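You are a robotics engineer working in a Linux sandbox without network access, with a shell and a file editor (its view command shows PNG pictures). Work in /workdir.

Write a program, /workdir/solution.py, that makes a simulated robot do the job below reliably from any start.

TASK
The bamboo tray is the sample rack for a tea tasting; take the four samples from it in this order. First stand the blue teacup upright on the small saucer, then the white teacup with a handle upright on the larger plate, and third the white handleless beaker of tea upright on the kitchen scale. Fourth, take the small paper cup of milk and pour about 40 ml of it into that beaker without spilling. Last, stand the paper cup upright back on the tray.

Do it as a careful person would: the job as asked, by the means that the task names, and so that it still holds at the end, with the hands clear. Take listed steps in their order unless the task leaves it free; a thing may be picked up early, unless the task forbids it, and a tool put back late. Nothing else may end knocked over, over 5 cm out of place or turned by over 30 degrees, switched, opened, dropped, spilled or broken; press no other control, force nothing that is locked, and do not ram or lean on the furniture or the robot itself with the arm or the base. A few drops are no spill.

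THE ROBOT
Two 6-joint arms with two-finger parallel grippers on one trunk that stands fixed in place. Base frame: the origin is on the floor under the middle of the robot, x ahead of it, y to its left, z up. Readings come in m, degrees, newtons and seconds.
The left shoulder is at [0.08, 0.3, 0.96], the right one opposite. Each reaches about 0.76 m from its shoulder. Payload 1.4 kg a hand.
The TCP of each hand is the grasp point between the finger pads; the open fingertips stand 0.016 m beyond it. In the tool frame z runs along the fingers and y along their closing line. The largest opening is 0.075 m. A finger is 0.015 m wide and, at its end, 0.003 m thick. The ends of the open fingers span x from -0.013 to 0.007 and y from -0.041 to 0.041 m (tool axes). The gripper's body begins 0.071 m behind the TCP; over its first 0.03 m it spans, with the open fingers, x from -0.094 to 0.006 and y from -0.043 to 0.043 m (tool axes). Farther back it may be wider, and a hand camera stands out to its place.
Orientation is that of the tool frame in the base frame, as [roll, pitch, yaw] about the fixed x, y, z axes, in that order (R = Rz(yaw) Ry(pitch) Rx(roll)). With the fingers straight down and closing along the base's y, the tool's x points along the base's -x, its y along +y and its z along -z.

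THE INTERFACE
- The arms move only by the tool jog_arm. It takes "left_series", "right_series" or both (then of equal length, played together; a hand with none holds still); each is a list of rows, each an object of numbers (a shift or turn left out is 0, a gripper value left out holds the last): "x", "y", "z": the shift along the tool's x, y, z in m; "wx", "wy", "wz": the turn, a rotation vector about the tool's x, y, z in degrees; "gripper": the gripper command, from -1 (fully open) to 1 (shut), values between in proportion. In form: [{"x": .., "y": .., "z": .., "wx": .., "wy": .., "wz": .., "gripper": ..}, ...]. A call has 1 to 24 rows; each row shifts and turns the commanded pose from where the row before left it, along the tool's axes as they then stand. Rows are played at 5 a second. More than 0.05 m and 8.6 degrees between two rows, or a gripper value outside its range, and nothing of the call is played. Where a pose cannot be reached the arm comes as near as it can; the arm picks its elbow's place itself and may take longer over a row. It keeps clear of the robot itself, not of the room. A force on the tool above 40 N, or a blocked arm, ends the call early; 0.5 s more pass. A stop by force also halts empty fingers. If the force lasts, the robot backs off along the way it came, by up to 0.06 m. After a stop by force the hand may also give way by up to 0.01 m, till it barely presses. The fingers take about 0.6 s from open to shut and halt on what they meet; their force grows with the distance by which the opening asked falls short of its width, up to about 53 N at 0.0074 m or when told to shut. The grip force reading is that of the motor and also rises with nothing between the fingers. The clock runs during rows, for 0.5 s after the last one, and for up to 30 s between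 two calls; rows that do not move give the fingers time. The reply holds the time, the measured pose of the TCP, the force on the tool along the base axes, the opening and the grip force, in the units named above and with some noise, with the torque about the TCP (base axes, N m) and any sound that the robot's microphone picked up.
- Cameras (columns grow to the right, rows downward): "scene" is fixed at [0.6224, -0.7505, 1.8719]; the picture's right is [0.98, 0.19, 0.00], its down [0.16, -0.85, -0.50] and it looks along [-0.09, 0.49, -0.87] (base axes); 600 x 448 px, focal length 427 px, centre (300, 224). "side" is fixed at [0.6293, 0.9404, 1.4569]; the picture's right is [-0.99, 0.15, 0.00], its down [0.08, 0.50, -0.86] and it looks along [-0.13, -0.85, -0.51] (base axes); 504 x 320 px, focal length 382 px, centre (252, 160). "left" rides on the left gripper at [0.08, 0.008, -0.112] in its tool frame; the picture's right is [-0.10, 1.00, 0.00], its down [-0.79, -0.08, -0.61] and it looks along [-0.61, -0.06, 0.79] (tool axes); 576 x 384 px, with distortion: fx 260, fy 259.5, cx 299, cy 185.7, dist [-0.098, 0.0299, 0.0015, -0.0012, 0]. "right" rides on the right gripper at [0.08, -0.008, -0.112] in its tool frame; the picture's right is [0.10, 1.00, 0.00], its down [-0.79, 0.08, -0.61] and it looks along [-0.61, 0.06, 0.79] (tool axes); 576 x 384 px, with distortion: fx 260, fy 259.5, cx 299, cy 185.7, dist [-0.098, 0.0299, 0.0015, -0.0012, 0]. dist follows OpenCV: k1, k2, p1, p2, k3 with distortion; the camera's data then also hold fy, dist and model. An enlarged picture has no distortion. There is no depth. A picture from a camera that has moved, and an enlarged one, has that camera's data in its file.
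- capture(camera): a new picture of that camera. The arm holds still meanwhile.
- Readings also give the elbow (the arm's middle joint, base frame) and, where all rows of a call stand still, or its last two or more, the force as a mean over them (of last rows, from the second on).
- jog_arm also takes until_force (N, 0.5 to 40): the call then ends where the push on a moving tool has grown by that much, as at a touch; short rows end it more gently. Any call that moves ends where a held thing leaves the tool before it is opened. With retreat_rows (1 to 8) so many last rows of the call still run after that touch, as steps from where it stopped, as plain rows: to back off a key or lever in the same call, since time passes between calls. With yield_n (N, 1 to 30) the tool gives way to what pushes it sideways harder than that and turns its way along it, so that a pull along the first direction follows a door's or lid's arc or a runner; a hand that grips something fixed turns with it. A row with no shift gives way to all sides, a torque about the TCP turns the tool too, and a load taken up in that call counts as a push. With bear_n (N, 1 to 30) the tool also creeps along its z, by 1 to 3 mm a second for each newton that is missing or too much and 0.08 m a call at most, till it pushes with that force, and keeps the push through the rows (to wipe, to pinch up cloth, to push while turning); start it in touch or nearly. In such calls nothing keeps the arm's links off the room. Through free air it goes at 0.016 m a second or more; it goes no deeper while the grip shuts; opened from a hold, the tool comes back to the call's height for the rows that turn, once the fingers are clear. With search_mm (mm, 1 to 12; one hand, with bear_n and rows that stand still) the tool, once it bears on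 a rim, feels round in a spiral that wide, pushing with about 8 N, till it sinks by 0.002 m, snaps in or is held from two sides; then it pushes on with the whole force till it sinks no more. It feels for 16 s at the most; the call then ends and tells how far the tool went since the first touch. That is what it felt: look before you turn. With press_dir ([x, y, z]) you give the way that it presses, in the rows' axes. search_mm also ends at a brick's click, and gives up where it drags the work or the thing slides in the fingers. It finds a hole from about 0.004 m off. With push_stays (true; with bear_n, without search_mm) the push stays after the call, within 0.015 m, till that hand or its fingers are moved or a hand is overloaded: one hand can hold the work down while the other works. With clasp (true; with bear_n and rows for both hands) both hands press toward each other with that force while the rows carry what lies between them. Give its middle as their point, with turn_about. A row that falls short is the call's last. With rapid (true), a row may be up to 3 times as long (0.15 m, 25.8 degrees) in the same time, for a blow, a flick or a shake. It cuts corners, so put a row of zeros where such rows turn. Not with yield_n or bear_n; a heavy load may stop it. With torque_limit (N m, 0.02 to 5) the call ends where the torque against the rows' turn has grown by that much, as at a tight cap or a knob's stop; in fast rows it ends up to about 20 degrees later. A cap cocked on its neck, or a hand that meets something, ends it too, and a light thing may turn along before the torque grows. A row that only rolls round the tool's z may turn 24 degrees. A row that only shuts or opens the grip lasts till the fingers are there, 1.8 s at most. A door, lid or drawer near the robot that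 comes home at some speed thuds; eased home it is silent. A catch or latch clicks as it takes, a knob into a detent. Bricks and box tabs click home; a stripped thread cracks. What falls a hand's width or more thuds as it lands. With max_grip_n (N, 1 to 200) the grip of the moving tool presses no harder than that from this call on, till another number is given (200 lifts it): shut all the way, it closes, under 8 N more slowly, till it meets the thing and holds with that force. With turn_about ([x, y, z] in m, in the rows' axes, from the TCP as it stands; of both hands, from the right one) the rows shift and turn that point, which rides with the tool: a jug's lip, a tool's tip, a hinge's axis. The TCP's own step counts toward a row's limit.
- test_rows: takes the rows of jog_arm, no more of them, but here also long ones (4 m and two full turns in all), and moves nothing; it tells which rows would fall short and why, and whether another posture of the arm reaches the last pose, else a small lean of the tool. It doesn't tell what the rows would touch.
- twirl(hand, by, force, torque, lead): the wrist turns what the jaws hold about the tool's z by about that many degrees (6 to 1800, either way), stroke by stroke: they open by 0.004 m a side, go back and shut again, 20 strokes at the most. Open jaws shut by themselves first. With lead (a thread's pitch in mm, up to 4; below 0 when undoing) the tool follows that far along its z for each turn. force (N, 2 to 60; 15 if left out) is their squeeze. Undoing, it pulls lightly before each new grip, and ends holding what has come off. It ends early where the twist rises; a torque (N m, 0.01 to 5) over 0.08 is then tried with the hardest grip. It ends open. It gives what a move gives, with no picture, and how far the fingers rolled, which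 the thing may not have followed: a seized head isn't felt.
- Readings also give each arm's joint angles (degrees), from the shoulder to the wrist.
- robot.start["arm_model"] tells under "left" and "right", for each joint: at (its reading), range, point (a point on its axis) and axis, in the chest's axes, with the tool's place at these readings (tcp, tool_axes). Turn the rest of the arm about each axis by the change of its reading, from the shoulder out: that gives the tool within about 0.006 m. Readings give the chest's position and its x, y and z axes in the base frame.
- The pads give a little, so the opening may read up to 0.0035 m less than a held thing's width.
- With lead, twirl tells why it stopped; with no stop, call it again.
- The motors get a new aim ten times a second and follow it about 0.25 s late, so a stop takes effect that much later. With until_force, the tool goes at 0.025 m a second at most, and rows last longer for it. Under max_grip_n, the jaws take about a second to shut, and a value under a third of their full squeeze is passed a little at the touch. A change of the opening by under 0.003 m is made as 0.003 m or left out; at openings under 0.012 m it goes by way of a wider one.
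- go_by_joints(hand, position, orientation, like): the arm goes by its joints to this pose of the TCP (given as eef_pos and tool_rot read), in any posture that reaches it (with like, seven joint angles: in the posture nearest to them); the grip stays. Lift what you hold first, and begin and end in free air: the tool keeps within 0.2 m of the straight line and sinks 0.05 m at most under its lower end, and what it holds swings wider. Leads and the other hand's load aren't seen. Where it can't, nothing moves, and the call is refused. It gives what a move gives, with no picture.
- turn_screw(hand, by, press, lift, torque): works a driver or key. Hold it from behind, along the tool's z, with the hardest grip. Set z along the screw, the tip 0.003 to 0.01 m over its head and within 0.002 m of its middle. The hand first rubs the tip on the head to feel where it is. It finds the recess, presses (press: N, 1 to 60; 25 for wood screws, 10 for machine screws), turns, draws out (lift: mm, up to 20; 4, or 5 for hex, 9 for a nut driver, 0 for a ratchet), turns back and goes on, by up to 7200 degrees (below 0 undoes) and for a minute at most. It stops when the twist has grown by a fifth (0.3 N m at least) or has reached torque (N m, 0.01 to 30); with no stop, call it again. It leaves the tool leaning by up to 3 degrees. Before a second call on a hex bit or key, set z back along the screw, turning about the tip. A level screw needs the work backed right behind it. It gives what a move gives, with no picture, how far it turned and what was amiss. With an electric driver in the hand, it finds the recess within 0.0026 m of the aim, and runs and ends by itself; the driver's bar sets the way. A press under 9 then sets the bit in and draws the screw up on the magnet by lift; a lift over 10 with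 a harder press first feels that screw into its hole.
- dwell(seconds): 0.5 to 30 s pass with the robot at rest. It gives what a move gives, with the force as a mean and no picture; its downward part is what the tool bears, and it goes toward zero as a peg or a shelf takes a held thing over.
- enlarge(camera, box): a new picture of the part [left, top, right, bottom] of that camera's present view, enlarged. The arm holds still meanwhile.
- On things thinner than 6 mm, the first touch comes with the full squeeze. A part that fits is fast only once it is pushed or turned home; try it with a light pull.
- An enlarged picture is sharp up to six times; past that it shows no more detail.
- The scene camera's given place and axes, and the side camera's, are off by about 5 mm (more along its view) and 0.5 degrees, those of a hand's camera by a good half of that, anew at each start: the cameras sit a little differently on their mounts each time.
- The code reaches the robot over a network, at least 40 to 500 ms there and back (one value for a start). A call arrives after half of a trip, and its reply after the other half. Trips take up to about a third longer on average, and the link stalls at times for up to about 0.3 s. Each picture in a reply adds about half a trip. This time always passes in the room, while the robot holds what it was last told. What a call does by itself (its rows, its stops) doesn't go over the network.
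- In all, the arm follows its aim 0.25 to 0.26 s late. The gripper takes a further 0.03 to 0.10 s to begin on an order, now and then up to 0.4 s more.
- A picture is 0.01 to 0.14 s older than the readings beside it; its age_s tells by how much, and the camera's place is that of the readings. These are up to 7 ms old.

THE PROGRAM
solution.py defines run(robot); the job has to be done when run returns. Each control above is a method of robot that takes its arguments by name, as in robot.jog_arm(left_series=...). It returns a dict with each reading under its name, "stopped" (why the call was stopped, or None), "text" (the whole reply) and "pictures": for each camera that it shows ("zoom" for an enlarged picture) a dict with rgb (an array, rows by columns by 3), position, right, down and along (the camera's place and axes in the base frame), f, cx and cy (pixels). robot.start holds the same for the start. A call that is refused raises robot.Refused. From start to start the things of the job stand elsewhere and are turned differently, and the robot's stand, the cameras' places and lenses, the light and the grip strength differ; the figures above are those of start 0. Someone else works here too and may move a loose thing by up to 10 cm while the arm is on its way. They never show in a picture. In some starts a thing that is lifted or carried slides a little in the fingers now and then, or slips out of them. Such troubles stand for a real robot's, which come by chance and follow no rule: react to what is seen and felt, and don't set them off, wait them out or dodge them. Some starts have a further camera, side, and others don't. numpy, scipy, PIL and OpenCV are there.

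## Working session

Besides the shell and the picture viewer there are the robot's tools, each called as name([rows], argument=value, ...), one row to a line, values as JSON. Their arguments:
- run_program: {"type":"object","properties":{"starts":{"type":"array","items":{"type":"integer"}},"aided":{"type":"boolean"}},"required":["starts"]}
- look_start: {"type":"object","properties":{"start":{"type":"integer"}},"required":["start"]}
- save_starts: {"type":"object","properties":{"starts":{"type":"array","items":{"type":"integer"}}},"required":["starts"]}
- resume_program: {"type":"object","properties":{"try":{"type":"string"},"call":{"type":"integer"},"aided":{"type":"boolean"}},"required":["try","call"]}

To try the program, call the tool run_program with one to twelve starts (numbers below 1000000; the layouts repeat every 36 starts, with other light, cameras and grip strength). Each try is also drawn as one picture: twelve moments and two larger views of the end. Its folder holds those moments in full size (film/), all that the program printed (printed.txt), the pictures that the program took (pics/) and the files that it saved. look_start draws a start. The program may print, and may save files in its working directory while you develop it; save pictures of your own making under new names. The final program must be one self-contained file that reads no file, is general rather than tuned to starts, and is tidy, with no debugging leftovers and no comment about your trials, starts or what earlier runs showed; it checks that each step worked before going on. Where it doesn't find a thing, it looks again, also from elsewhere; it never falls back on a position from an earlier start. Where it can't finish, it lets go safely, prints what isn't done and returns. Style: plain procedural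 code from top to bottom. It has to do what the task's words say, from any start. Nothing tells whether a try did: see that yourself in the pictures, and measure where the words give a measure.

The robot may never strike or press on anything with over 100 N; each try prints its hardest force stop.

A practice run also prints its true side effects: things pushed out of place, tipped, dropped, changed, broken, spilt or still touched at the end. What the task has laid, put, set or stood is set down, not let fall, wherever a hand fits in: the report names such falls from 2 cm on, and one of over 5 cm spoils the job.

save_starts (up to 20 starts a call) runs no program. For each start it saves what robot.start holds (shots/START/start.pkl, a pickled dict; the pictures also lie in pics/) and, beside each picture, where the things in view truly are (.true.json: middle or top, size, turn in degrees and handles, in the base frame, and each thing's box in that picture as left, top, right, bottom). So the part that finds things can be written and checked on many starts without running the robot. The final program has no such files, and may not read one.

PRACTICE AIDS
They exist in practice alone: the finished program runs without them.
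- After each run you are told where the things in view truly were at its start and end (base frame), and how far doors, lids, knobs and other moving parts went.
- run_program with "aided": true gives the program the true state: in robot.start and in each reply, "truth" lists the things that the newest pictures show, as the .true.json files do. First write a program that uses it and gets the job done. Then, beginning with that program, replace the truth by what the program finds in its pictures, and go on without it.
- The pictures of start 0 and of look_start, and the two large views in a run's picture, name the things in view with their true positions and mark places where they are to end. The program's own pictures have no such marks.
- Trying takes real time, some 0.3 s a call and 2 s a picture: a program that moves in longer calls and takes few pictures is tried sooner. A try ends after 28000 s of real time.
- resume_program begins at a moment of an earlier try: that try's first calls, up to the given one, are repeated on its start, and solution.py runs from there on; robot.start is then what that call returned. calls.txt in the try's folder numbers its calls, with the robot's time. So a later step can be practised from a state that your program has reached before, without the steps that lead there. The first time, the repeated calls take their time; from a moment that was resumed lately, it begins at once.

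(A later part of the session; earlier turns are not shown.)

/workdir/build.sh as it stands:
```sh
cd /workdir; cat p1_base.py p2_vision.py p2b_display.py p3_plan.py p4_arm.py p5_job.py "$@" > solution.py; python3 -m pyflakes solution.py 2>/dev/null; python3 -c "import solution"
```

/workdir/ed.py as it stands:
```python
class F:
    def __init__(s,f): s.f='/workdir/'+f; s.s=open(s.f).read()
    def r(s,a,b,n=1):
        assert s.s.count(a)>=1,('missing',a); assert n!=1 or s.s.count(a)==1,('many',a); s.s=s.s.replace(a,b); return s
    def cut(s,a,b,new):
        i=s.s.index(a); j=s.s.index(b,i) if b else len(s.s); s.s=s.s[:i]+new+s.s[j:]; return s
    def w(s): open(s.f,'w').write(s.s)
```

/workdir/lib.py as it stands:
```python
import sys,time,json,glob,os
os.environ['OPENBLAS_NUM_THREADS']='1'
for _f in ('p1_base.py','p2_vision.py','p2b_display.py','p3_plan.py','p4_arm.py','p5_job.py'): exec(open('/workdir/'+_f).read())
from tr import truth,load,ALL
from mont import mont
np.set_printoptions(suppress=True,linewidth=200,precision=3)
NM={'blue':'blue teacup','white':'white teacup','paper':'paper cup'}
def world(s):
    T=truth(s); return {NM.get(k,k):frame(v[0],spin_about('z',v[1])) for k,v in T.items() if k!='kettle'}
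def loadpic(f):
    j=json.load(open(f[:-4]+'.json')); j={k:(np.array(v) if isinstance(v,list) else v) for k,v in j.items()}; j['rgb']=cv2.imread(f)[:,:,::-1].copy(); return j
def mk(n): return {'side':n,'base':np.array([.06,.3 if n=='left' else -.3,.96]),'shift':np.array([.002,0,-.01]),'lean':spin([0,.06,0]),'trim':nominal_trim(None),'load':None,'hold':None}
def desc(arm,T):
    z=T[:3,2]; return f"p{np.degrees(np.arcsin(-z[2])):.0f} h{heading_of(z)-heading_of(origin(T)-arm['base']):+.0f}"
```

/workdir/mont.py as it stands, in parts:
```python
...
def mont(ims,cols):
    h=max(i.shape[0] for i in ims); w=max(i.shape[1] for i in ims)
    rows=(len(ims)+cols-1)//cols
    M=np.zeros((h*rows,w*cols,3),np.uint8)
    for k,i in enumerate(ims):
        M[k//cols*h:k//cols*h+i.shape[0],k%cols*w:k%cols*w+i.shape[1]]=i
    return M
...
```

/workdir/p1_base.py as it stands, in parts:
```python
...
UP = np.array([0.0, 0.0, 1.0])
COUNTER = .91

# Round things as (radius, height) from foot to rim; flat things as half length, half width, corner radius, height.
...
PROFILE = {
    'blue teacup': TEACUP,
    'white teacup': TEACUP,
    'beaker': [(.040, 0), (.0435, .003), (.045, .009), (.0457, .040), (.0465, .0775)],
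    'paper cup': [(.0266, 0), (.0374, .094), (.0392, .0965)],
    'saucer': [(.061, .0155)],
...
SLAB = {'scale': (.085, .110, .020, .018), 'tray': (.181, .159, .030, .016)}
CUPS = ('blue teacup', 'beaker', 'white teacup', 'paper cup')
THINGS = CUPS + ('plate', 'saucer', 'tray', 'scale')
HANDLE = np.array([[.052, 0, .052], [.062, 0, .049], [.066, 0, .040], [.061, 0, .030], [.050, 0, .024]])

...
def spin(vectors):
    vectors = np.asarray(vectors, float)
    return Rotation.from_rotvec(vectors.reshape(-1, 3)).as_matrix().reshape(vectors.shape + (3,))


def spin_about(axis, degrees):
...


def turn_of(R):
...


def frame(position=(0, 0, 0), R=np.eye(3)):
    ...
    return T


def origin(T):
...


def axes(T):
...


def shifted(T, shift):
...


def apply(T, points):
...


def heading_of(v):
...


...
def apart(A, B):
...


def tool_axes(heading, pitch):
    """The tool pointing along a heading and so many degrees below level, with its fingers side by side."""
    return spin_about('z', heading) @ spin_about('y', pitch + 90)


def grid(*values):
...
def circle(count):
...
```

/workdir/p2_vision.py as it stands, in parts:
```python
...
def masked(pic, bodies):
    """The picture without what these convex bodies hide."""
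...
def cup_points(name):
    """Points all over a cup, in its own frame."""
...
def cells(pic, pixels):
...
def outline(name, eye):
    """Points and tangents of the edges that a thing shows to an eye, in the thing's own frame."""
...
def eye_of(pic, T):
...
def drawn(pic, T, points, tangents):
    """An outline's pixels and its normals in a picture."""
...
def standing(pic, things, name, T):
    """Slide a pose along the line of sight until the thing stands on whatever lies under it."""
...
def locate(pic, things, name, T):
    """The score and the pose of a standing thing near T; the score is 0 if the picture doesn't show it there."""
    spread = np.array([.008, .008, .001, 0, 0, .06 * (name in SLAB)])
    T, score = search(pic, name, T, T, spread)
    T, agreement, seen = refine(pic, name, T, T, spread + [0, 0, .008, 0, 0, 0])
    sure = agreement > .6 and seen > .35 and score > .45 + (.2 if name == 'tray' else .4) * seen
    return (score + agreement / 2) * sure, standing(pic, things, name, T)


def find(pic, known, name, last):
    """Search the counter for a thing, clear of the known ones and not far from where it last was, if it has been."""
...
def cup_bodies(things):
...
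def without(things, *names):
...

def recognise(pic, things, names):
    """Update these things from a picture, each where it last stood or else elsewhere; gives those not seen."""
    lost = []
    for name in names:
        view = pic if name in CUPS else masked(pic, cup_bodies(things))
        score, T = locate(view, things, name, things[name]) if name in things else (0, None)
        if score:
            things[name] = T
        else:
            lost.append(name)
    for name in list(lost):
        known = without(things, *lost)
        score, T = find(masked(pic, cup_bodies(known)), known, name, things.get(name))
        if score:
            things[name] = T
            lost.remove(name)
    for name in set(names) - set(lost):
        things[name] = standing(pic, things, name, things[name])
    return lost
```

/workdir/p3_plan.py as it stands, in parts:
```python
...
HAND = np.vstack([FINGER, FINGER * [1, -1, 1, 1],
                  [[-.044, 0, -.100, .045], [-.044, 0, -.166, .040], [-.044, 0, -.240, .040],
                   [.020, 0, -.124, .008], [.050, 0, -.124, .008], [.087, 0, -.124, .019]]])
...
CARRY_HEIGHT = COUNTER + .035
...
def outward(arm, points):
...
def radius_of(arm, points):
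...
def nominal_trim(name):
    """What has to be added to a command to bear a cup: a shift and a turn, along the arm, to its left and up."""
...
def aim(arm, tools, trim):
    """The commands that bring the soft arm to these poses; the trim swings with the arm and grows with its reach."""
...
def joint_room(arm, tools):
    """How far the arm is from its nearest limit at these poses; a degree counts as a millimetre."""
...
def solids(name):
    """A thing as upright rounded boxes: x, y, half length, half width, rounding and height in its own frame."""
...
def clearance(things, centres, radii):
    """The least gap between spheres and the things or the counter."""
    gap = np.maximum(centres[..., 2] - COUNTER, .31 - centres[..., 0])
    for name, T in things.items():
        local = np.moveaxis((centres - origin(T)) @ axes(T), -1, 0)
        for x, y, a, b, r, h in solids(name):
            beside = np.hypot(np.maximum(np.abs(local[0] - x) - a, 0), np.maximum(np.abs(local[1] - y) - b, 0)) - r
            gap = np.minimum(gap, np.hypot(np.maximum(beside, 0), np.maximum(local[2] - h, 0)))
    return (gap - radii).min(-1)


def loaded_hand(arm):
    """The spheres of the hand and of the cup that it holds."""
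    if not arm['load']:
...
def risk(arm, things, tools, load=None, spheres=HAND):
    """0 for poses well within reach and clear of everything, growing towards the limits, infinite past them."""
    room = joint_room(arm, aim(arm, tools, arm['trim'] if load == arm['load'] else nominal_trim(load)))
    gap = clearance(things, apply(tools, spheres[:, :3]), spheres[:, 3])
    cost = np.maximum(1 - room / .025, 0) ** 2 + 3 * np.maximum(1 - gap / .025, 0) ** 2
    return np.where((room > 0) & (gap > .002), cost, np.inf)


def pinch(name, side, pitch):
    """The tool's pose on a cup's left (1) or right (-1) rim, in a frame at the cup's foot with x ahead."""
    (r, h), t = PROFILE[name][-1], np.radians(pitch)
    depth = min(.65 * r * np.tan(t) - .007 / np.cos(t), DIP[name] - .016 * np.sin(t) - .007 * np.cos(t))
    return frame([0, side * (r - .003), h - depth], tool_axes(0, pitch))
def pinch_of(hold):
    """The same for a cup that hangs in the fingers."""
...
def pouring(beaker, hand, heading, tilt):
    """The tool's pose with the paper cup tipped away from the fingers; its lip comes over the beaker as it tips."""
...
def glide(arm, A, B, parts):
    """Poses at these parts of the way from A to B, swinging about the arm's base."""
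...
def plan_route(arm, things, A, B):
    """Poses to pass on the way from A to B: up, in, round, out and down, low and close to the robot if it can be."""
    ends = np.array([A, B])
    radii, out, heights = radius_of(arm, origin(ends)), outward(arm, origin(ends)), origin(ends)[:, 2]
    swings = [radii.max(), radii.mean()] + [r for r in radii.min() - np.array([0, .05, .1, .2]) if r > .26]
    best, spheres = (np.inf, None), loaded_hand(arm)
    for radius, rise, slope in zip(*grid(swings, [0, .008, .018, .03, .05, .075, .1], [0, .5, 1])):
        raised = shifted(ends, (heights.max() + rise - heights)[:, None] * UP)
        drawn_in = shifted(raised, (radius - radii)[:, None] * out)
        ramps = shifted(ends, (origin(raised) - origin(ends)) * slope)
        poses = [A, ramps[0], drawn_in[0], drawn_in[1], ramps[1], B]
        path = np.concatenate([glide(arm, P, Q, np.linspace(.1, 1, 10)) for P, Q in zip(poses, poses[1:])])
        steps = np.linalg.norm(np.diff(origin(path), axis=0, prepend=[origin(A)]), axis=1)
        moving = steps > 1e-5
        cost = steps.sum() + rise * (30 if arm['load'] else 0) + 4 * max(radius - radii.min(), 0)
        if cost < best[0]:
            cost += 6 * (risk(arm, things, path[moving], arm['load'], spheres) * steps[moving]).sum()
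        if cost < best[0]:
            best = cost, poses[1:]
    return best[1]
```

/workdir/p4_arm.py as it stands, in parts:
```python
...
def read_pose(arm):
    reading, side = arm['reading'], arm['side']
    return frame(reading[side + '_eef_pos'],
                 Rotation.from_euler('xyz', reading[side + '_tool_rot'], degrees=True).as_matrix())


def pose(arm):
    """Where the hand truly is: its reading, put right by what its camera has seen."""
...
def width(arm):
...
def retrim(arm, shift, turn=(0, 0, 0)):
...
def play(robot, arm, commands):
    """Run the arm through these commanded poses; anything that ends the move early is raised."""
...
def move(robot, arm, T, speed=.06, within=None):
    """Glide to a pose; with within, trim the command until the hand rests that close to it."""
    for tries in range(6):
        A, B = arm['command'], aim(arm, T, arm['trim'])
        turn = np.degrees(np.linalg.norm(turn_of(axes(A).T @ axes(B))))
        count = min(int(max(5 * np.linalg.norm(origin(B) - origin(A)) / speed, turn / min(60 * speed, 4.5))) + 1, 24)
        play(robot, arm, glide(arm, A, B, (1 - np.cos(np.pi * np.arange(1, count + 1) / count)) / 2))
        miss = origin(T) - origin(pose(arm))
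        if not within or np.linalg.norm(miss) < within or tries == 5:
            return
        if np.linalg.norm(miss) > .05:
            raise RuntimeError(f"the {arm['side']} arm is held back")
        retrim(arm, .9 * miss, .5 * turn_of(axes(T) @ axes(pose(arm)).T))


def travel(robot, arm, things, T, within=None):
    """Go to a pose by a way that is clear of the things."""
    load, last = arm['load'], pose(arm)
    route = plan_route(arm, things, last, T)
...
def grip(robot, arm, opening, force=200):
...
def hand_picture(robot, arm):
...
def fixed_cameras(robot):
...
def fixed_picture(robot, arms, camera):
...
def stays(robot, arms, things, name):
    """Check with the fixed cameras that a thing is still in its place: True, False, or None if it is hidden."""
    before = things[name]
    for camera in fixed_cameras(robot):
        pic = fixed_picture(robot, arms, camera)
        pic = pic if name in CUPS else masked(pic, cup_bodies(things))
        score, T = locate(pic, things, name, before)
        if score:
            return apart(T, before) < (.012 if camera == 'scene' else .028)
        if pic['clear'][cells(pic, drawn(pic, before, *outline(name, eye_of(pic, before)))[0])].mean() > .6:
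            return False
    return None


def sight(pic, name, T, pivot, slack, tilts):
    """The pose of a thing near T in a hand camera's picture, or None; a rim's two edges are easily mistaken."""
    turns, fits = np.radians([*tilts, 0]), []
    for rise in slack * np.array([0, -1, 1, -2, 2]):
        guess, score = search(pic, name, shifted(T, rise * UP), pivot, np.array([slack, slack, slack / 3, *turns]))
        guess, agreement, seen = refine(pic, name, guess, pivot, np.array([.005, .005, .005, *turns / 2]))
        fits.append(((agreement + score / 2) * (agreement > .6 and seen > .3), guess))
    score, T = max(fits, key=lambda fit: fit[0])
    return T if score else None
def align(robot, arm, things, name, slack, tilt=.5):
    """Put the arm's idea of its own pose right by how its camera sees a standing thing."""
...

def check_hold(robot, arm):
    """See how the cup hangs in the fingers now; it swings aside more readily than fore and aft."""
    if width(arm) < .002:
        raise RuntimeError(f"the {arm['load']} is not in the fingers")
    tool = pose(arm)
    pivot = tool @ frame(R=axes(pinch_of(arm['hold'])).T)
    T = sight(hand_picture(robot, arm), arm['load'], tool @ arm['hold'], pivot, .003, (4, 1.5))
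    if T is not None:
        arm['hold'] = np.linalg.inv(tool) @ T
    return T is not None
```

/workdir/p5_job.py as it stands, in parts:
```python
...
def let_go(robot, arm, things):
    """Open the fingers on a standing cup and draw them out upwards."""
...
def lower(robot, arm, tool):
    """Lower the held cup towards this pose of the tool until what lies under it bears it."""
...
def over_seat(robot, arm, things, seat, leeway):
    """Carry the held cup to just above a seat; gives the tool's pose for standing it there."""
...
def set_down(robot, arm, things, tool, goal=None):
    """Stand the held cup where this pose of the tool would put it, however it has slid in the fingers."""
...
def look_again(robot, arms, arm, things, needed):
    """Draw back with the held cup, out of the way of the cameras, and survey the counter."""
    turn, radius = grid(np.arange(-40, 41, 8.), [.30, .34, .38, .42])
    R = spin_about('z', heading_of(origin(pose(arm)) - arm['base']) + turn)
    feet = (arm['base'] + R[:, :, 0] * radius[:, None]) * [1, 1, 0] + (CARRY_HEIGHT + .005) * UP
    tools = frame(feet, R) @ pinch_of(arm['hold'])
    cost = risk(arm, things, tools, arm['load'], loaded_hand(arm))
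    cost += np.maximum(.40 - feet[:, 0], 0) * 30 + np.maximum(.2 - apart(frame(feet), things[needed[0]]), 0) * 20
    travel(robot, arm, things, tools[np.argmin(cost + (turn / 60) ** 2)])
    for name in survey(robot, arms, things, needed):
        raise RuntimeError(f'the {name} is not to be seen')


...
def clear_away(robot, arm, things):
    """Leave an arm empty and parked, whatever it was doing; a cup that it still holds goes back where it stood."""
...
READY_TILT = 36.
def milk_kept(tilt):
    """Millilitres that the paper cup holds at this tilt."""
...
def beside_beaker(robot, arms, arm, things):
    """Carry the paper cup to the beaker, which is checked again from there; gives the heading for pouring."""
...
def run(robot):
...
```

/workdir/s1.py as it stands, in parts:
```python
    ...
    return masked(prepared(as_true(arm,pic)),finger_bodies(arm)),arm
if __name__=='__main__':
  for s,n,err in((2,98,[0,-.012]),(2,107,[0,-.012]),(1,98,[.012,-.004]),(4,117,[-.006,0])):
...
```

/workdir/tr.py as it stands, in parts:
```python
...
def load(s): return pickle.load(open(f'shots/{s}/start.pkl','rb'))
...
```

View /workdir/v/a.png

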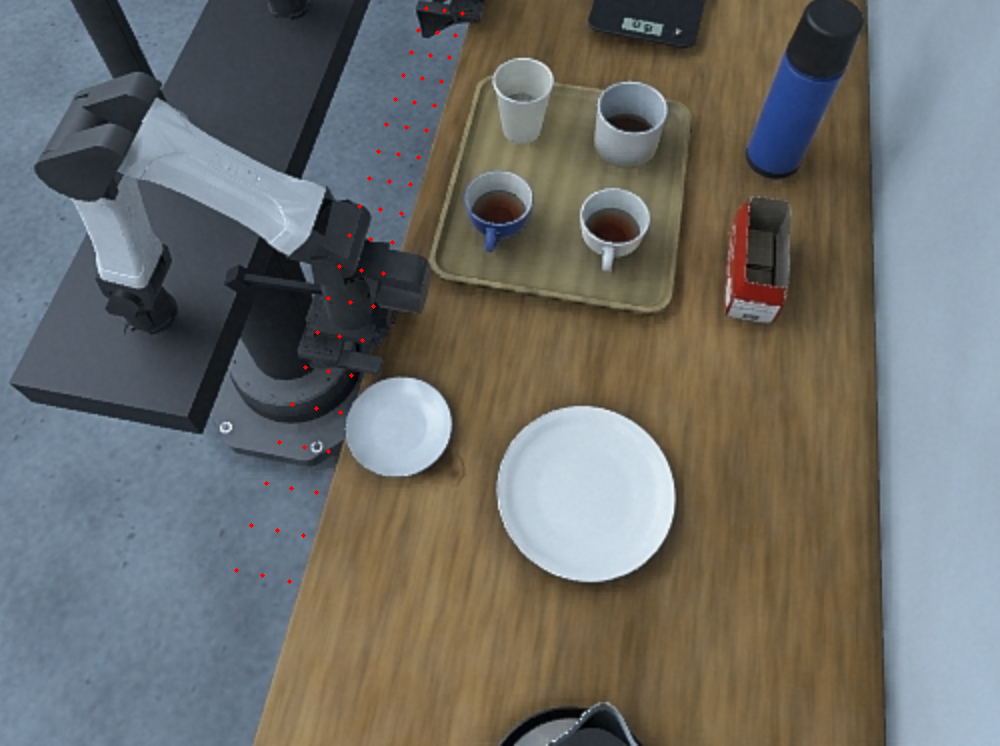

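```bash
cd /workdir && python3 - <<'E'
from ed import F
F('p1_base.py').r("COUNTER = .91\n","COUNTER, FRONT_EDGE = .91, .37\n").r("""THINGS = CUPS + ('plate', 'saucer', 'tray', 'scale')
""","""FLATS = ('plate', 'saucer', 'tray', 'scale')
THINGS = CUPS + FLATS
""").r("""def tool_axes(""","""def angle_between(A, B):
    return np.degrees(np.linalg.norm(turn_of(axes(A).T @ axes(B))))


def tool_axes(""").w()

F('p2_vision.py').r('''    """The score and the pose of a standing thing near T; the score is 0 if the picture doesn't show it there."""''',
'''    """The merit and the pose of a standing thing near T; the merit is 0 if the picture doesn't show it there."""''').r("""    sure = agreement > .6 and seen > .35 and score > .45 + (.2 if name == 'tray' else .4) * seen
    return (score + agreement / 2) * sure, standing(pic, things, name, T)
""","""    merit = score + agreement - .9 - (.2 if name == 'tray' else .4) * seen
    return max(merit, 0) * (agreement > .5 and seen > .35), standing(pic, things, name, T)
""").r("""def recognise(pic, things, names):
    \"\"\"Update these things from a picture, each where it last stood or else elsewhere; gives those not seen.\"\"\"""",
"""def recognise(pic, things, names, elsewhere=True):
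    \"\"\"Update these things from a picture, each where it last stood or else elsewhere; gives those not seen.\"\"\"""").r("""        score, T = locate(view, things, name, things[name]) if name in things else (0, None)
        if score:
""","""        merit, T = locate(view, things, name, things[name]) if name in things else (0, None)
        if merit:
""").r("""    for name in list(lost):
        known = without(things, *lost)
        score, T = find(masked(pic, cup_bodies(known)), known, name, things.get(name))
        if score:
""","""    for name in lost * elsewhere:
        known = without(things, *lost)
        merit, T = find(masked(pic, cup_bodies(known)), known, name, things.get(name))
        if merit > .15:
""").w()

f=F('p3_plan.py')
f.r("CARRY_HEIGHT = COUNTER + .035\n","CARRY_HEIGHT = COUNTER + .028\nCARRY_GAP, HAND_GAP = .008, .028\n")
f.cut("def clearance(","def pinch(",'''def distances(things, points):
    """For each solid of the things: how far these points are beside it, and how far above it."""
    for name, T in things.items():
        local = np.moveaxis((points - origin(T)) @ axes(T), -1, 0)
        for x, y, a, b, r, h in solids(name):
            beside = np.hypot(np.maximum(np.abs(local[0] - x) - a, 0), np.maximum(np.abs(local[1] - y) - b, 0)) - r
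            yield np.maximum(beside, 0), local[2] - h


def clearance(things, centres, radii=0):
    """The least gap between spheres and the things."""
    gap = np.ones(centres.shape[:-1])
    for beside, above in distances(things, centres):
        gap = np.minimum(gap, np.hypot(beside, np.maximum(above, 0)))
    return (gap - radii).min(-1)


def crowding(gap):
    return np.where(gap > .002, 3 * np.maximum(1 - gap / .025, 0) ** 2, np.inf)


def risk(arm, things, tools, load=None):
    """0 for poses well within reach and clear of everything, growing towards the limits, infinite past them."""
    room = joint_room(arm, aim(arm, tools, arm['trim'] if load == arm['load'] else nominal_trim(load)))
    centres = apply(tools, HAND[:, :3])
    headroom = (np.maximum(centres[..., 2] - COUNTER, FRONT_EDGE - .06 - centres[..., 0]) - HAND[:, 3]).min(-1)
    cost = np.maximum(1 - room / .025, 0) ** 2 + crowding(np.minimum(clearance(things, centres, HAND[:, 3]), headroom))
    return np.where(room > 0, cost, np.inf)


def carrying_risk(arm, things, tools):
    """The same with the held cup, which has to keep off the other cups and should stay low and over the counter."""
    cups = tools @ arm['hold']
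    cost = crowding(clearance(without(things, *FLATS), apply(cups, cup_points(arm['load']))))
    cost += 10 * (cups[..., 2, 3] - COUNTER) + 30 * np.maximum(FRONT_EDGE + .04 - cups[..., 0, 3], 0)
    return cost + risk(arm, things, tools, arm['load'])


def headroom(arm, things, tools):
    """How far these poses could sink before the hand or its cup came down on the counter or on a thing close by."""
    centres, radii = apply(tools, HAND[:, :3]), 1.3 * HAND[:, 3]
    if arm['load']:
        points = apply(tools @ arm['hold'], cup_points(arm['load']))
        centres, radii = np.concatenate([centres, points], -2), np.pad(radii, (0, points.shape[-2]))
    height = centres[..., 2] - COUNTER
    for beside, above in distances(things, centres):
        height = np.minimum(height, above + np.maximum(beside - radii - .02, 0))
    return (height - radii).min(-1)


def skimming(arm, things, tools):
    """These poses at the height where the held cup just clears the things."""
    return shifted(tools, (arm['gap'] - headroom(arm, things, tools))[..., None] * UP)


''')
f.r("""    headroom = (np.maximum(centres[..., 2] - COUNTER, FRONT_EDGE - .06 - centres[..., 0]) - HAND[:, 3]).min(-1)
    cost = np.maximum(1 - room / .025, 0) ** 2 + crowding(np.minimum(clearance(things, centres, HAND[:, 3]), headroom))
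    return np.where(room > 0, cost, np.inf)
""","""    above = np.maximum(centres[..., 2] - COUNTER, FRONT_EDGE - .06 - centres[..., 0]) - HAND[:, 3]
    gap = np.minimum(clearance(things, centres, HAND[:, 3]), above.min(-1))
    return np.where(room > 0, np.maximum(1 - room / .025, 0) ** 2 + crowding(gap), np.inf)
""")
f.r("shifted(tools, .032 * UP), name)","shifted(tools, .025 * UP), name)")
f.r("shifted(tools, max(CARRY_HEIGHT - seat[2], .022) * UP)","shifted(tools, .022 * UP)")
f.r("""    cost = risk(arm, things, tools, arm['load'], loaded_hand(arm)) + 8 * rise - distance / sights[:, 2]
    cost += 10 * np.maximum(1 - clearance({'beaker': things['beaker']}, lines, 0) / .025, 0) ** 2
""","""    cost = carrying_risk(arm, things, tools) - distance / sights[:, 2]
    cost += 10 * np.maximum(1 - clearance({'beaker': things['beaker']}, lines) / .025, 0) ** 2
""")
f.cut("def plan_route(",None,'''def plan_route(arm, things, A, B):
    """Poses along a way from A to B: in, round and out, between the cups if that can be done and else over them."""
    ends = np.array([A, B])
    radii, out, heights = radius_of(arm, origin(ends)), outward(arm, origin(ends)), origin(ends)[:, 2]
    plans = []
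    for radius in [radii.mean()] + [r for r in radii.min() - np.array([0, .03, .06, .1, .15, .2]) if r > .26]:
        vias = [A, *shifted(ends, (radius - radii)[:, None] * out + (heights.max() - heights)[:, None] * UP), B]
        line = np.concatenate([glide(arm, P, Q, np.linspace(0, 1, 40)) for P, Q in zip(vias, vias[1:])])
        turns = np.linalg.norm(turn_of(np.swapaxes(axes(line[:-1]), 1, 2) @ axes(line[1:])), axis=1)
        way = np.cumsum(np.append(0, np.hypot(apart(line[:-1], line[1:]), .25 * turns)))
        line = line[np.abs(way - np.linspace(0, way[-1], int(way[-1] / .022) + 2)[:, None]).argmin(1)]
        for below in (without(things, *CUPS), things):
            if arm['load']:
                route = skimming(arm, below, line)
                risks = carrying_risk(arm, things, route)
            else:
                route = shifted(line, np.maximum(HAND_GAP - headroom(arm, below, line), 0)[:, None] * UP)
                risks = risk(arm, things, route)
            length = np.linalg.norm(np.diff(origin(np.array([A, *route, B])), axis=0), axis=1).sum()
            plans.append((length + .13 * risks.sum() + 2 * (radius - radii.min()) * (radius > radii.min()), route))
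    return min(plans, key=lambda plan: plan[0])
''').w()

f=F('p4_arm.py')
f.r("'load': None, 'hold': None}","'load': None, 'hold': None, 'gap': CARRY_GAP}")
f.cut("def move(","def grip(",'''def move(robot, arm, T, speed=.06, within=None):
    """Glide to a pose; with within, trim the command until the hand rests that close to it."""
    for tries in range(6):
        A, B = arm['command'], aim(arm, T, arm['trim'])
        rows = max(5 * np.linalg.norm(origin(B) - origin(A)) / speed, angle_between(A, B) / min(60 * speed, 4.5))
        count = min(int(rows) + 1, 24)
        play(robot, arm, glide(arm, A, B, (1 - np.cos(np.pi * np.arange(1, count + 1) / count)) / 2))
        miss = origin(T) - origin(pose(arm))
        if within is None or np.linalg.norm(miss / within) < 1 or tries == 5:
            return
        if np.linalg.norm(miss) > .05:
            raise RuntimeError(f"the {arm['side']} arm is held back")
        retrim(arm, .9 * miss, .5 * turn_of(axes(T) @ axes(pose(arm)).T))


def travel(robot, arm, things, T):
    """Take the empty hand to a pose by a way that is clear of the things."""
    cost, route = plan_route(arm, things, pose(arm), T)
    if np.isinf(cost):
        raise RuntimeError(f"the {arm['side']} arm has no clear way")
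    move(robot, arm, route[0], .1)
    for first in range(1, len(route), 24):
        play(robot, arm, aim(arm, route[first:first + 24], arm['trim']))
    move(robot, arm, T, .1)


''')
f.r("""    for camera in ['scene'] + fixed_cameras(robot):
        lost = [name for name in recognise(fixed_picture(robot, arms, camera), things, lost) if name in needed]
""","""    for camera in ['scene'] + fixed_cameras(robot):
        lost = recognise(fixed_picture(robot, arms, camera), things, lost, camera == 'scene')
        lost = [name for name in lost if name in needed]
""")
f.cut("def stays(","def sight(",'''def in_place(pic, things, name, within):
    """Whether a picture shows a thing where it was: True, False, or None if that place is hidden."""
    before, pic = things[name], pic if name in CUPS else masked(pic, cup_bodies(things))
    merit, T = locate(pic, things, name, before)
    if merit:
        return apart(T, before) < within
    pixels = drawn(pic, before, *outline(name, eye_of(pic, before)))[0]
    return False if pic['clear'][cells(pic, pixels)].mean() > .6 else None


def stays(robot, arms, things, name):
    """The same from the first of the fixed cameras that can tell."""
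    for camera in fixed_cameras(robot):
        there = in_place(fixed_picture(robot, arms, camera), things, name, .012 if camera == 'scene' else .028)
        if there is not None:
            return there


''')
f.r("return apart(T, before) < within","return bool(apart(T, before) < within)")
f.cut("    T = sight(hand_picture(robot, arm), arm['load']",None,'''    pic = hand_picture(robot, arm)
    for slack, tilts in ((.002, (4, 1.5)), (.006, (10, 8))):
        T = sight(pic, arm['load'], tool @ arm['hold'], pivot, slack, tilts)
        if T is not None:
            arm['hold'] = np.linalg.inv(tool) @ T
            return
''').w()

f=F('p5_job.py')
f.r("""    arm['trim'] = .8 * nominal_trim(name)
    move(robot, arm, shifted(tool, (CARRY_HEIGHT - arm['home'][2, 3]) * UP), .04, .004)
    check_hold(robot, arm)
    return arm
""","""    arm['trim'], arm['gap'] = .6 * nominal_trim(name), CARRY_GAP
    move(robot, arm, shifted(tool, .011 * UP), .03, [.006, .006, .003])
    check_hold(robot, arm)
    return arm


def carry(robot, arms, arm, things, T):
    \"\"\"Take the held cup to where this pose has it, upright and so low that it would come to no harm if it slipped.\"\"\"
    here = pose(arm)
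    upright = frame(origin(here), spin(np.cross((here @ arm['hold'])[:3, 2], UP)) @ axes(here))
    cost, route = plan_route(arm, things, upright, T)
    if np.isinf(cost):
        raise RuntimeError(f"the {arm['load']} has no clear way")
    *feet, last = np.array([*route, T]) @ np.linalg.inv(pinch_of(arm['hold']))
    planned_gap = arm['gap']
    for step, foot in enumerate(feet):
        opening = width(arm)
        move(robot, arm, shifted(foot, (arm['gap'] - planned_gap) * UP) @ pinch_of(arm['hold']), .035, [.01, .01, .003])
        if step % 4 == 0 or abs(width(arm) - opening) > .0005:
            check_hold(robot, arm)
        if step % 2 == 1 and arm['gap'] == CARRY_GAP:
            pic = fixed_picture(robot, arms, 'scene')
            near = [name for name in FLATS if name in things and clearance({name: things[name]}, origin(foot)[None]) < .2]
            if False in [in_place(pic, things, name, .012) for name in near]:
                arm['gap'] = HAND_GAP
    move(robot, arm, last @ pinch_of(arm['hold']), .04, .004)
""")
f.r("def over_seat(robot, arm, things,","def over_seat(robot, arms, arm, things,")
f.r("""    travel(robot, arm, things, shifted(tool, max(CARRY_HEIGHT - seat[2], .022) * UP), .005)
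    return tool
""","""    foot = tool @ np.linalg.inv(pinch_of(arm['hold']))
    carry(robot, arms, arm, things, skimming(arm, without(things, *CUPS), tool))
    return foot
""").r("gives the tool's pose for standing it there","gives the pose in which it is to stand there")
f.cut("def set_down(","def look_again(",'''def set_down(robot, arm, things, foot, goal=None):
    """Stand the held cup in this pose, however it has slid in the fingers."""
    check_hold(robot, arm)
    if goal == 'saucer':
        align(robot, arm, things, goal, .008)
    lower(robot, arm, foot @ pinch_of(arm['hold']))
    let_go(robot, arm, things)


''')
f.r("""    feet = (arm['base'] + R[:, :, 0] * radius[:, None]) * [1, 1, 0] + (CARRY_HEIGHT + .005) * UP
""","""    feet = (arm['base'] + R[:, :, 0] * radius[:, None]) * [1, 1, 0] + CARRY_HEIGHT * UP
""").r("""    cost = risk(arm, things, tools, arm['load'], loaded_hand(arm))
    cost += np.maximum(.40 - feet[:, 0], 0) * 30 + np.maximum(.2 - apart(frame(feet), things[needed[0]]), 0) * 20
    travel(robot, arm, things, tools[np.argmin(cost + (turn / 60) ** 2)])
""","""    cost = carrying_risk(arm, things, tools) + 20 * np.maximum(.2 - apart(frame(feet), things[needed[0]]), 0)
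    arm['gap'] = HAND_GAP
    carry(robot, arms, arm, things, tools[np.argmin(cost + (turn / 60) ** 2)])
""").r("""        raise RuntimeError(f'the {name} is not to be seen')
""","""        raise RuntimeError(f'the {name} is not to be seen')
    arm['gap'] = CARRY_GAP
""")
f.r("tool = over_seat(robot, arm, things, seat_of","foot = over_seat(robot, arms, arm, things, seat_of").r("return set_down(robot, arm, things, tool, goal)","return set_down(robot, arm, things, foot, goal)")
f.r("def clear_away(robot, arm, things)","def clear_away(robot, arms, arm, things)").r("over_seat(robot, arm, things, origin(arm['home'])","over_seat(robot, arms, arm, things, origin(arm['home'])").r("clear_away(robot, arm, things)","clear_away(robot, arms, arm, things)")
f.r("travel(robot, arm, things, lookout, .006)","carry(robot, arms, arm, things, lookout)")
f.r("travel(robot, arm, things, pouring(things['beaker'], pinch_of(arm['hold']), heading, 0.), .004)","carry(robot, arms, arm, things, pouring(things['beaker'], pinch_of(arm['hold']), heading, 0.))")
f.r("""    tilt = max(milk['tilt'] - 8, READY_TILT)
""","""    tilt, first_hold = max(milk['tilt'] - 8, READY_TILT), arm['hold']
""").r("""        heading = beside_beaker(""","""        if angle_between(first_hold, arm['hold']) > 14:
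            raise RuntimeError('the paper cup has turned in the fingers and needs a new grip')
        heading = beside_beaker(""")
f.w()
E
sh build.sh && echo ok
```

```text
ok
```

```bash
cd /workdir && cat > sim.py <<'E'
import sys
exec(open('lib.py').read())
class R:
    Refused=KeyError
    def dwell(s,**k): pass
S={}
def setread(arm,T,w=None):
    s=arm['side']; r=dict(arm['reading']); r[s+'_eef_pos']=origin(T)-arm['shift']; r[s+'_tool_rot']=Rotation.from_matrix(axes(T)@arm['lean'].T).as_euler('xyz',degrees=True)
    if w is not None: r[s+'_width']=w
    arm['reading']=r
def play(robot,arm,commands):
    steps=np.linalg.inv([arm['command'],*commands[:-1]])@commands
    assert len(commands)<=24 and np.linalg.norm(origin(steps),axis=1).max()<.05 and np.degrees(np.linalg.norm(turn_of(axes(steps)),axis=1)).max()<8.6,('rows',np.linalg.norm(origin(steps),axis=1).max(),np.degrees(np.linalg.norm(turn_of(axes(steps)),axis=1)).max())
    S['calls']+=1
    for C in commands:
        T=frame(origin(C)+arm['shift'],axes(C)@arm['lean'])
        for _ in range(3):
            A=aim(arm,T,nominal_trim(arm['load'])*S['sag']); T=frame(origin(T)+origin(C)-origin(A),axes(C)@axes(A).T@axes(T))
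        S['room']=min(S['room'],joint_room(arm,C)); W=without(S['W'],arm['load'],S['target'])
        S['gap']=min(S['gap'],clearance(W,apply(T,HAND[:,:3]),HAND[:,3]))
        if arm['load']:
            c=T@arm['hold']; S['cgap']=min(S['cgap'],clearance(without(W,*FLATS),apply(c,cup_points(arm['load'])))); S['x']=min(S['x'],c[0,3])
            if arm['load']!='paper cup': S['z']=max(S['z'],c[2,3])
    arm['command']=commands[-1]; setread(arm,T)
def grip(robot,arm,o,force=0):
    setread(arm,pose(arm),max(o,.006))
    if o and arm['load']: c=pose(arm)@arm['hold']; S['W'][arm['load']]=frame(origin(c),spin_about('z',heading_of(c[:3,0]))); S['sag']=1
def survey(robot,arms,things,needed):
    things.update(without(S['W'],*[a['load'] for a in arms])); return []
def lower(robot,arm,tool): move(robot,arm,tool,.04,.002)
def weigh(robot,arm,scale,milk,cams):
    milk['weights'].append(300+max(0,83-milk_kept(milk['tilt'])) if milk['tilt'] else 300); return True
_pick=pick
def pick(robot,arms,things,name,*a):
    S['target']=name; arm=_pick(robot,arms,things,name,*a); z=pose(arm)[:3,2]; S['txt']+=f" {arm['side'][0]}{np.degrees(np.arcsin(-z[2])):.0f}"; return arm
stays=align=in_place=lambda *a:True
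check_hold=calibrate_mount=fixed_picture=enlarged=prepared=lambda *a:None
turned_to_handle=lambda pic,things,name:things[name]
def trial(s,change=None):
    r=R(); r.start=load(s); W=world(s)
    if change: change(W)
    S.update(W=W,room=1,gap=1,cgap=1,x=1,z=0,target=None,txt='',calls=0,sag=1); out=[]
    globals()['print']=lambda *a:out.append(' '.join(map(str,a))); t0=time.time()
    try: run(r)
    finally: del globals()['print']
    msgs=list(dict.fromkeys(o for o in out if 'gained' not in o))
    return f"{S['txt'][:30]} room {S['room']*1e3:.0f} gap {S['gap']*1e3:.0f} cgap {S['cgap']*1e3:.0f} x {S['x']*1e3:.0f} z {S['z']*1e3:.0f} calls {S['calls']} {time.time()-t0:.0f}s",msgs
if __name__=='__main__':
    for s in [int(a) for a in sys.argv[1:]] or range(20): print(s,*trial(s))
E
python3 sim.py
```

```text
0  r47 r41 l37 l38 room 6 gap 9 cgap 18 x 427 z 938 calls 204 5s []
1  r47 r33 l37 l30 room 6 gap 5 cgap 19 x 430 z 938 calls 194 5s []
2  r47 r33 l41 l42 room 6 gap 5 cgap 18 x 407 z 938 calls 193 3s []
3  r47 r33 l41 l46 room 6 gap 5 cgap 15 x 388 z 938 calls 198 3s []
4  r47 r35 l39 l42 room 5 gap 8 cgap 16 x 429 z 938 calls 206 3s []
5  r47 r33 l47 l45 room -3 gap 11 cgap 17 x 415 z 938 calls 202 3s []
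6  r47 r35 l41 l46 room 4 gap 6 cgap 8 x 415 z 1020 calls 203 3s []
7  r47 r33 l45 l41 room -3 gap 9 cgap 18 x 416 z 938 calls 194 3s []
8  r47 r37 l47 l47 room -3 gap 8 cgap 12 x 389 z 938 calls 211 4s []
9  r47 r31 l43 l46 room 4 gap -4 cgap 10 x 401 z 1019 calls 200 4s []
10  r47 r33 l41 l46 room 4 gap 5 cgap 10 x 431 z 1019 calls 206 4s []
11  r47 r33 l37 l36 room 3 gap 8 cgap 18 x 460 z 960 calls 184 4s []
12  r47 r33 l47 l47 room -3 gap 11 cgap 8 x 415 z 1020 calls 200 4s []
13  r47 r35 l37 l36 room 6 gap 9 cgap 18 x 470 z 938 calls 197 4s []
14  r47 r33 l41 l42 room 6 gap 5 cgap 16 x 432 z 938 calls 203 4s []
15  r47 r33 l41 l46 room 6 gap 4 cgap 16 x 427 z 938 calls 204 4s []
16  r47 r43 l43 l39 room -3 gap 11 cgap 18 x 413 z 938 calls 190 3s []
17  r47 r35 l47 l47 room -3 gap 13 cgap 8 x 422 z 1020 calls 211 5s []
18  r47 r37 l47 l47 room -3 gap 13 cgap 17 x 399 z 938 calls 198 4s []
19  r47 r43 l47 l47 room -2 gap 11 cgap 16 x 394 z 938 calls 203 4s []
```

```bash
cd /workdir && python3 - <<'E'
from ed import F
F('sim.py').r("""        S['room']=min(S['room'],joint_room(arm,C)); W=""","""        S['trace'].append((arm['side'],arm['load'],T,T@arm['hold'] if arm['load'] else None,joint_room(arm,C),sys._getframe(1).f_code.co_name+'<'+sys._getframe(2).f_code.co_name,clearance(without(S['W'],arm['load'],S['target']),apply(T,HAND[:,:3]),HAND[:,3])))
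        if S['target']: S['room']=min(S['room'],joint_room(arm,C))
        W=""").r("S.update(W=W,","S.update(trace=[],W0=dict(W),W=W,").r("if __name__","""def plot(s):
    im=np.full((440,760,3),255,np.uint8); P=lambda p:(int((.72-p[1])*560),int((.95-p[0])*560))
    cv2.line(im,P([.37,1]),P([.37,-1]),(0,0,0))
    for n,T in S['W0'].items():
        if n in SLAB: a,b=SLAB[n][:2]; cv2.polylines(im,[np.array([P(p) for p in apply(T,np.array([[a,b,0],[a,-b,0],[-a,-b,0],[-a,b,0]]))])],True,(0,0,0))
        else: cv2.circle(im,P(origin(T)),int(PROFILE[n][-1][0]*560),(0,0,0))
    for side,load,T,c,*_ in S['trace']:
        if load: cv2.circle(im,P(origin(c)),2 if c[2,3]<.955 else 4,[(255,0,0),(0,150,0),(200,0,200),(0,0,255)][CUPS.index(load)],-1)
    for y in(.3,-.3): cv2.circle(im,P([.2,y]),4,(0,0,0),-1)
    cv2.putText(im,str(s),(5,25),0,.8,(0,0,0),2); return im
if __name__""").r("""    for s in [int(a) for a in sys.argv[1:]] or range(20): print(s,*trial(s))""","""    ims=[]
    for s in [int(a) for a in sys.argv[1:]] or range(20):
        r=trial(s); tr=[t for t in S['trace'] if 'wake' not in t[5]][30:]; a=min(tr,key=lambda t:t[4]); b=min(tr,key=lambda t:t[6]); print(s,*r,a[1],a[5],'|',b[1],b[5]); ims.append(plot(s))
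    cv2.imwrite('v/a.png',mont(ims[:6],2))""").w()
E
python3 sim.py 6 9 10 12 17 3
```

```text
6  r47 r35 l41 l46 room 4 gap 6 cgap 8 x 415 z 1020 calls 203 4s [] beaker move<carry | white teacup move<pick
9  r47 r31 l43 l46 room 4 gap -4 cgap 10 x 401 z 1019 calls 200 3s [] beaker move<carry | white teacup move<pick
10  r47 r33 l41 l46 room 4 gap 5 cgap 10 x 431 z 1019 calls 206 3s [] beaker move<carry | white teacup move<pick
12  r47 r33 l47 l47 room 4 gap 11 cgap 8 x 415 z 1020 calls 200 3s [] None move<let_go | white teacup move<pick
17  r47 r35 l47 l47 room 9 gap 13 cgap 8 x 422 z 1020 calls 211 3s [] None move<let_go | white teacup move<pick
3  r47 r33 l41 l46 room 12 gap 5 cgap 15 x 388 z 938 calls 198 4s [] None move<travel | white teacup move<pick
```

View /workdir/v/a.png

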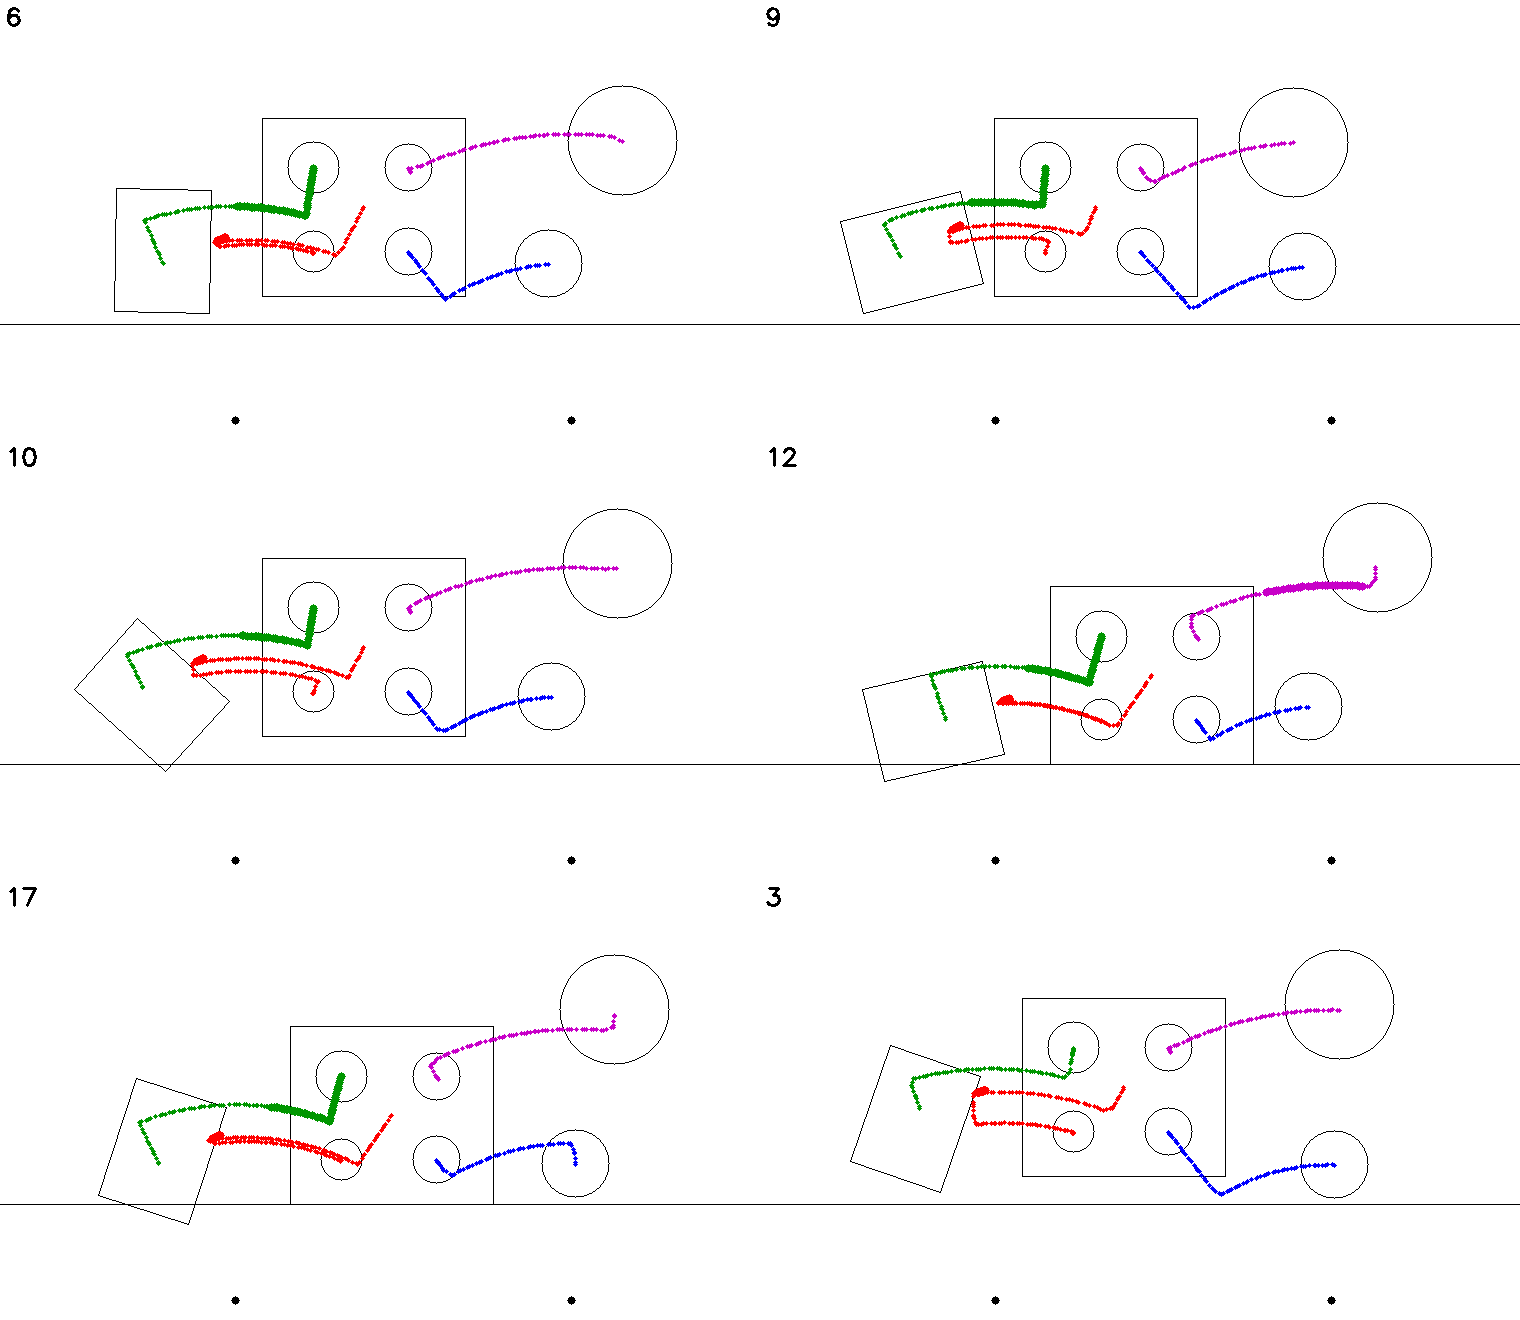

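```bash
cd /workdir && python3 - <<'E'
from ed import F
F('p3_plan.py').cut("def plan_route(",None,'''def plan_route(arm, things, A, B):
    """The cost and the poses of the best arc from A to B, between the cups if that can be done and else over them."""
    parts = np.linspace(0, 1, 121)
    direct, plans = glide(arm, A, B, parts), []
    if not arm['load']:
        heights = origin(direct)[:, 2]
        direct = shifted(direct, np.outer((heights.max() - heights) * np.minimum(2 * np.sin(np.pi * parts), 1), UP))
    for bulge, skew in [(0, 1), *zip(*grid([.06, .03, -.03, -.06, -.12], [.6, 1, 1.8]))]:
        line = shifted(direct, bulge * np.sin(np.pi * parts ** skew)[:, None] * outward(arm, origin(direct)))
        steps = np.linalg.norm(np.diff(origin(line), axis=0, prepend=[origin(A)]) * [1, 1, not arm['load']], axis=1)
        way = np.cumsum(np.hypot(steps, angle_between(A, B) / 200 / len(parts)))
        line = line[np.abs(way - np.linspace(0, way[-1], int(way[-1] / .022) + 2)[:, None]).argmin(1)]
        for below in (without(things, *CUPS), things):
            if arm['load']:
                route = skimming(arm, below, line)
                risks = carrying_risk(arm, things, route)
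            else:
                route = shifted(line, np.maximum(HAND_GAP - headroom(arm, below, line), 0)[:, None] * UP)
                risks = risk(arm, things, route)
            risks += 30 * np.maximum(route[:, 0, 3] - max(A[0, 3], B[0, 3]), 0)
            length = np.linalg.norm(np.diff(origin(np.array([A, *route, B])), axis=0), axis=1).sum()
            plans.append((length + 6 * way[-1] * risks.mean() + risks.max() / 10, route))
    return min(plans, key=lambda plan: plan[0])
''').w()
F('sim.py').r("calls=0,sag=1","calls=0,sag=.6").r("; S['sag']=1","").r("nominal_trim(arm['load'])*S['sag']","nominal_trim(arm['load'])*(.6 if sys._getframe(2).f_code.co_name=='pick' else 1)").r("ims[:6]","ims[6:12]").w()
E
python3 sim.py
```

```text
0  r46 r40 l36 l38 room 10 gap 21 cgap 18 x 439 z 938 calls 198 5s [] None move<travel | beaker move<pick
1  r46 r32 l36 l30 room 6 gap 8 cgap 19 x 430 z 938 calls 183 4s [] None move<travel | white teacup move<pick
2  r46 r32 l40 l42 room 3 gap 14 cgap 19 x 466 z 938 calls 187 4s [] None move<travel | white teacup move<pick
3  r46 r32 l40 l46 room 12 gap 12 cgap 19 x 441 z 938 calls 186 4s [] None move<travel | white teacup move<pick
4  r46 r34 l38 l42 room 6 gap 20 cgap 18 x 474 z 938 calls 197 4s [] None move<travel | white teacup move<pick
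5  r46 r32 l46 l44 room 2 gap 18 cgap 18 x 427 z 938 calls 191 5s [] None move<let_go | white teacup move<pick
6  r46 r34 l40 l46 room 12 gap 13 cgap 19 x 476 z 938 calls 192 4s [] None move<travel | white teacup move<carry
7  r46 r32 l44 l40 room 2 gap 16 cgap 19 x 447 z 938 calls 183 4s [] None move<travel | white teacup move<pick
8  r46 r36 l46 l46 room 8 gap 21 cgap 19 x 396 z 938 calls 199 4s [] None move<let_go | white teacup move<pick
9  r46 r30 l42 l46 room 9 gap 7 cgap 19 x 473 z 938 calls 188 4s [] None move<pick | white teacup move<pick
10  r46 r32 l40 l46 room 6 gap 14 cgap 19 x 485 z 938 calls 196 4s [] None move<let_go | white teacup move<pick
11  r46 r32 l36 l36 room 6 gap 11 cgap 18 x 477 z 938 calls 176 4s [] None move<let_go | white teacup move<carry
12  r46 r32 l46 l46 room 4 gap 18 cgap 16 x 447 z 938 calls 187 4s [] None move<travel | white teacup move<pick
13  r46 r34 l36 l36 room 6 gap 21 cgap 18 x 459 z 938 calls 189 5s [] None move<let_go | white teacup move<pick
14  r46 r32 l40 l42 room 8 gap 8 cgap 19 x 483 z 938 calls 195 5s [] None move<travel | white teacup move<carry
15  r46 r32 l40 l46 room 12 gap 4 cgap 19 x 427 z 938 calls 192 5s [] None move<let_go | white teacup move<pick
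16  r46 r42 l42 l38 room 6 gap 24 cgap 19 x 417 z 938 calls 180 6s [] None move<travel | white teacup move<pick
17  r46 r34 l46 l46 room 9 gap 24 cgap 18 x 436 z 938 calls 198 6s [] None move<travel | white teacup move<pick
18  r46 r36 l46 l46 room 5 gap 25 cgap 18 x 399 z 938 calls 187 5s [] None move<travel | white teacup move<pick
19  r46 r42 l46 l46 room 22 gap 24 cgap 19 x 394 z 938 calls 194 6s [] None move<pick | white teacup move<pick
```

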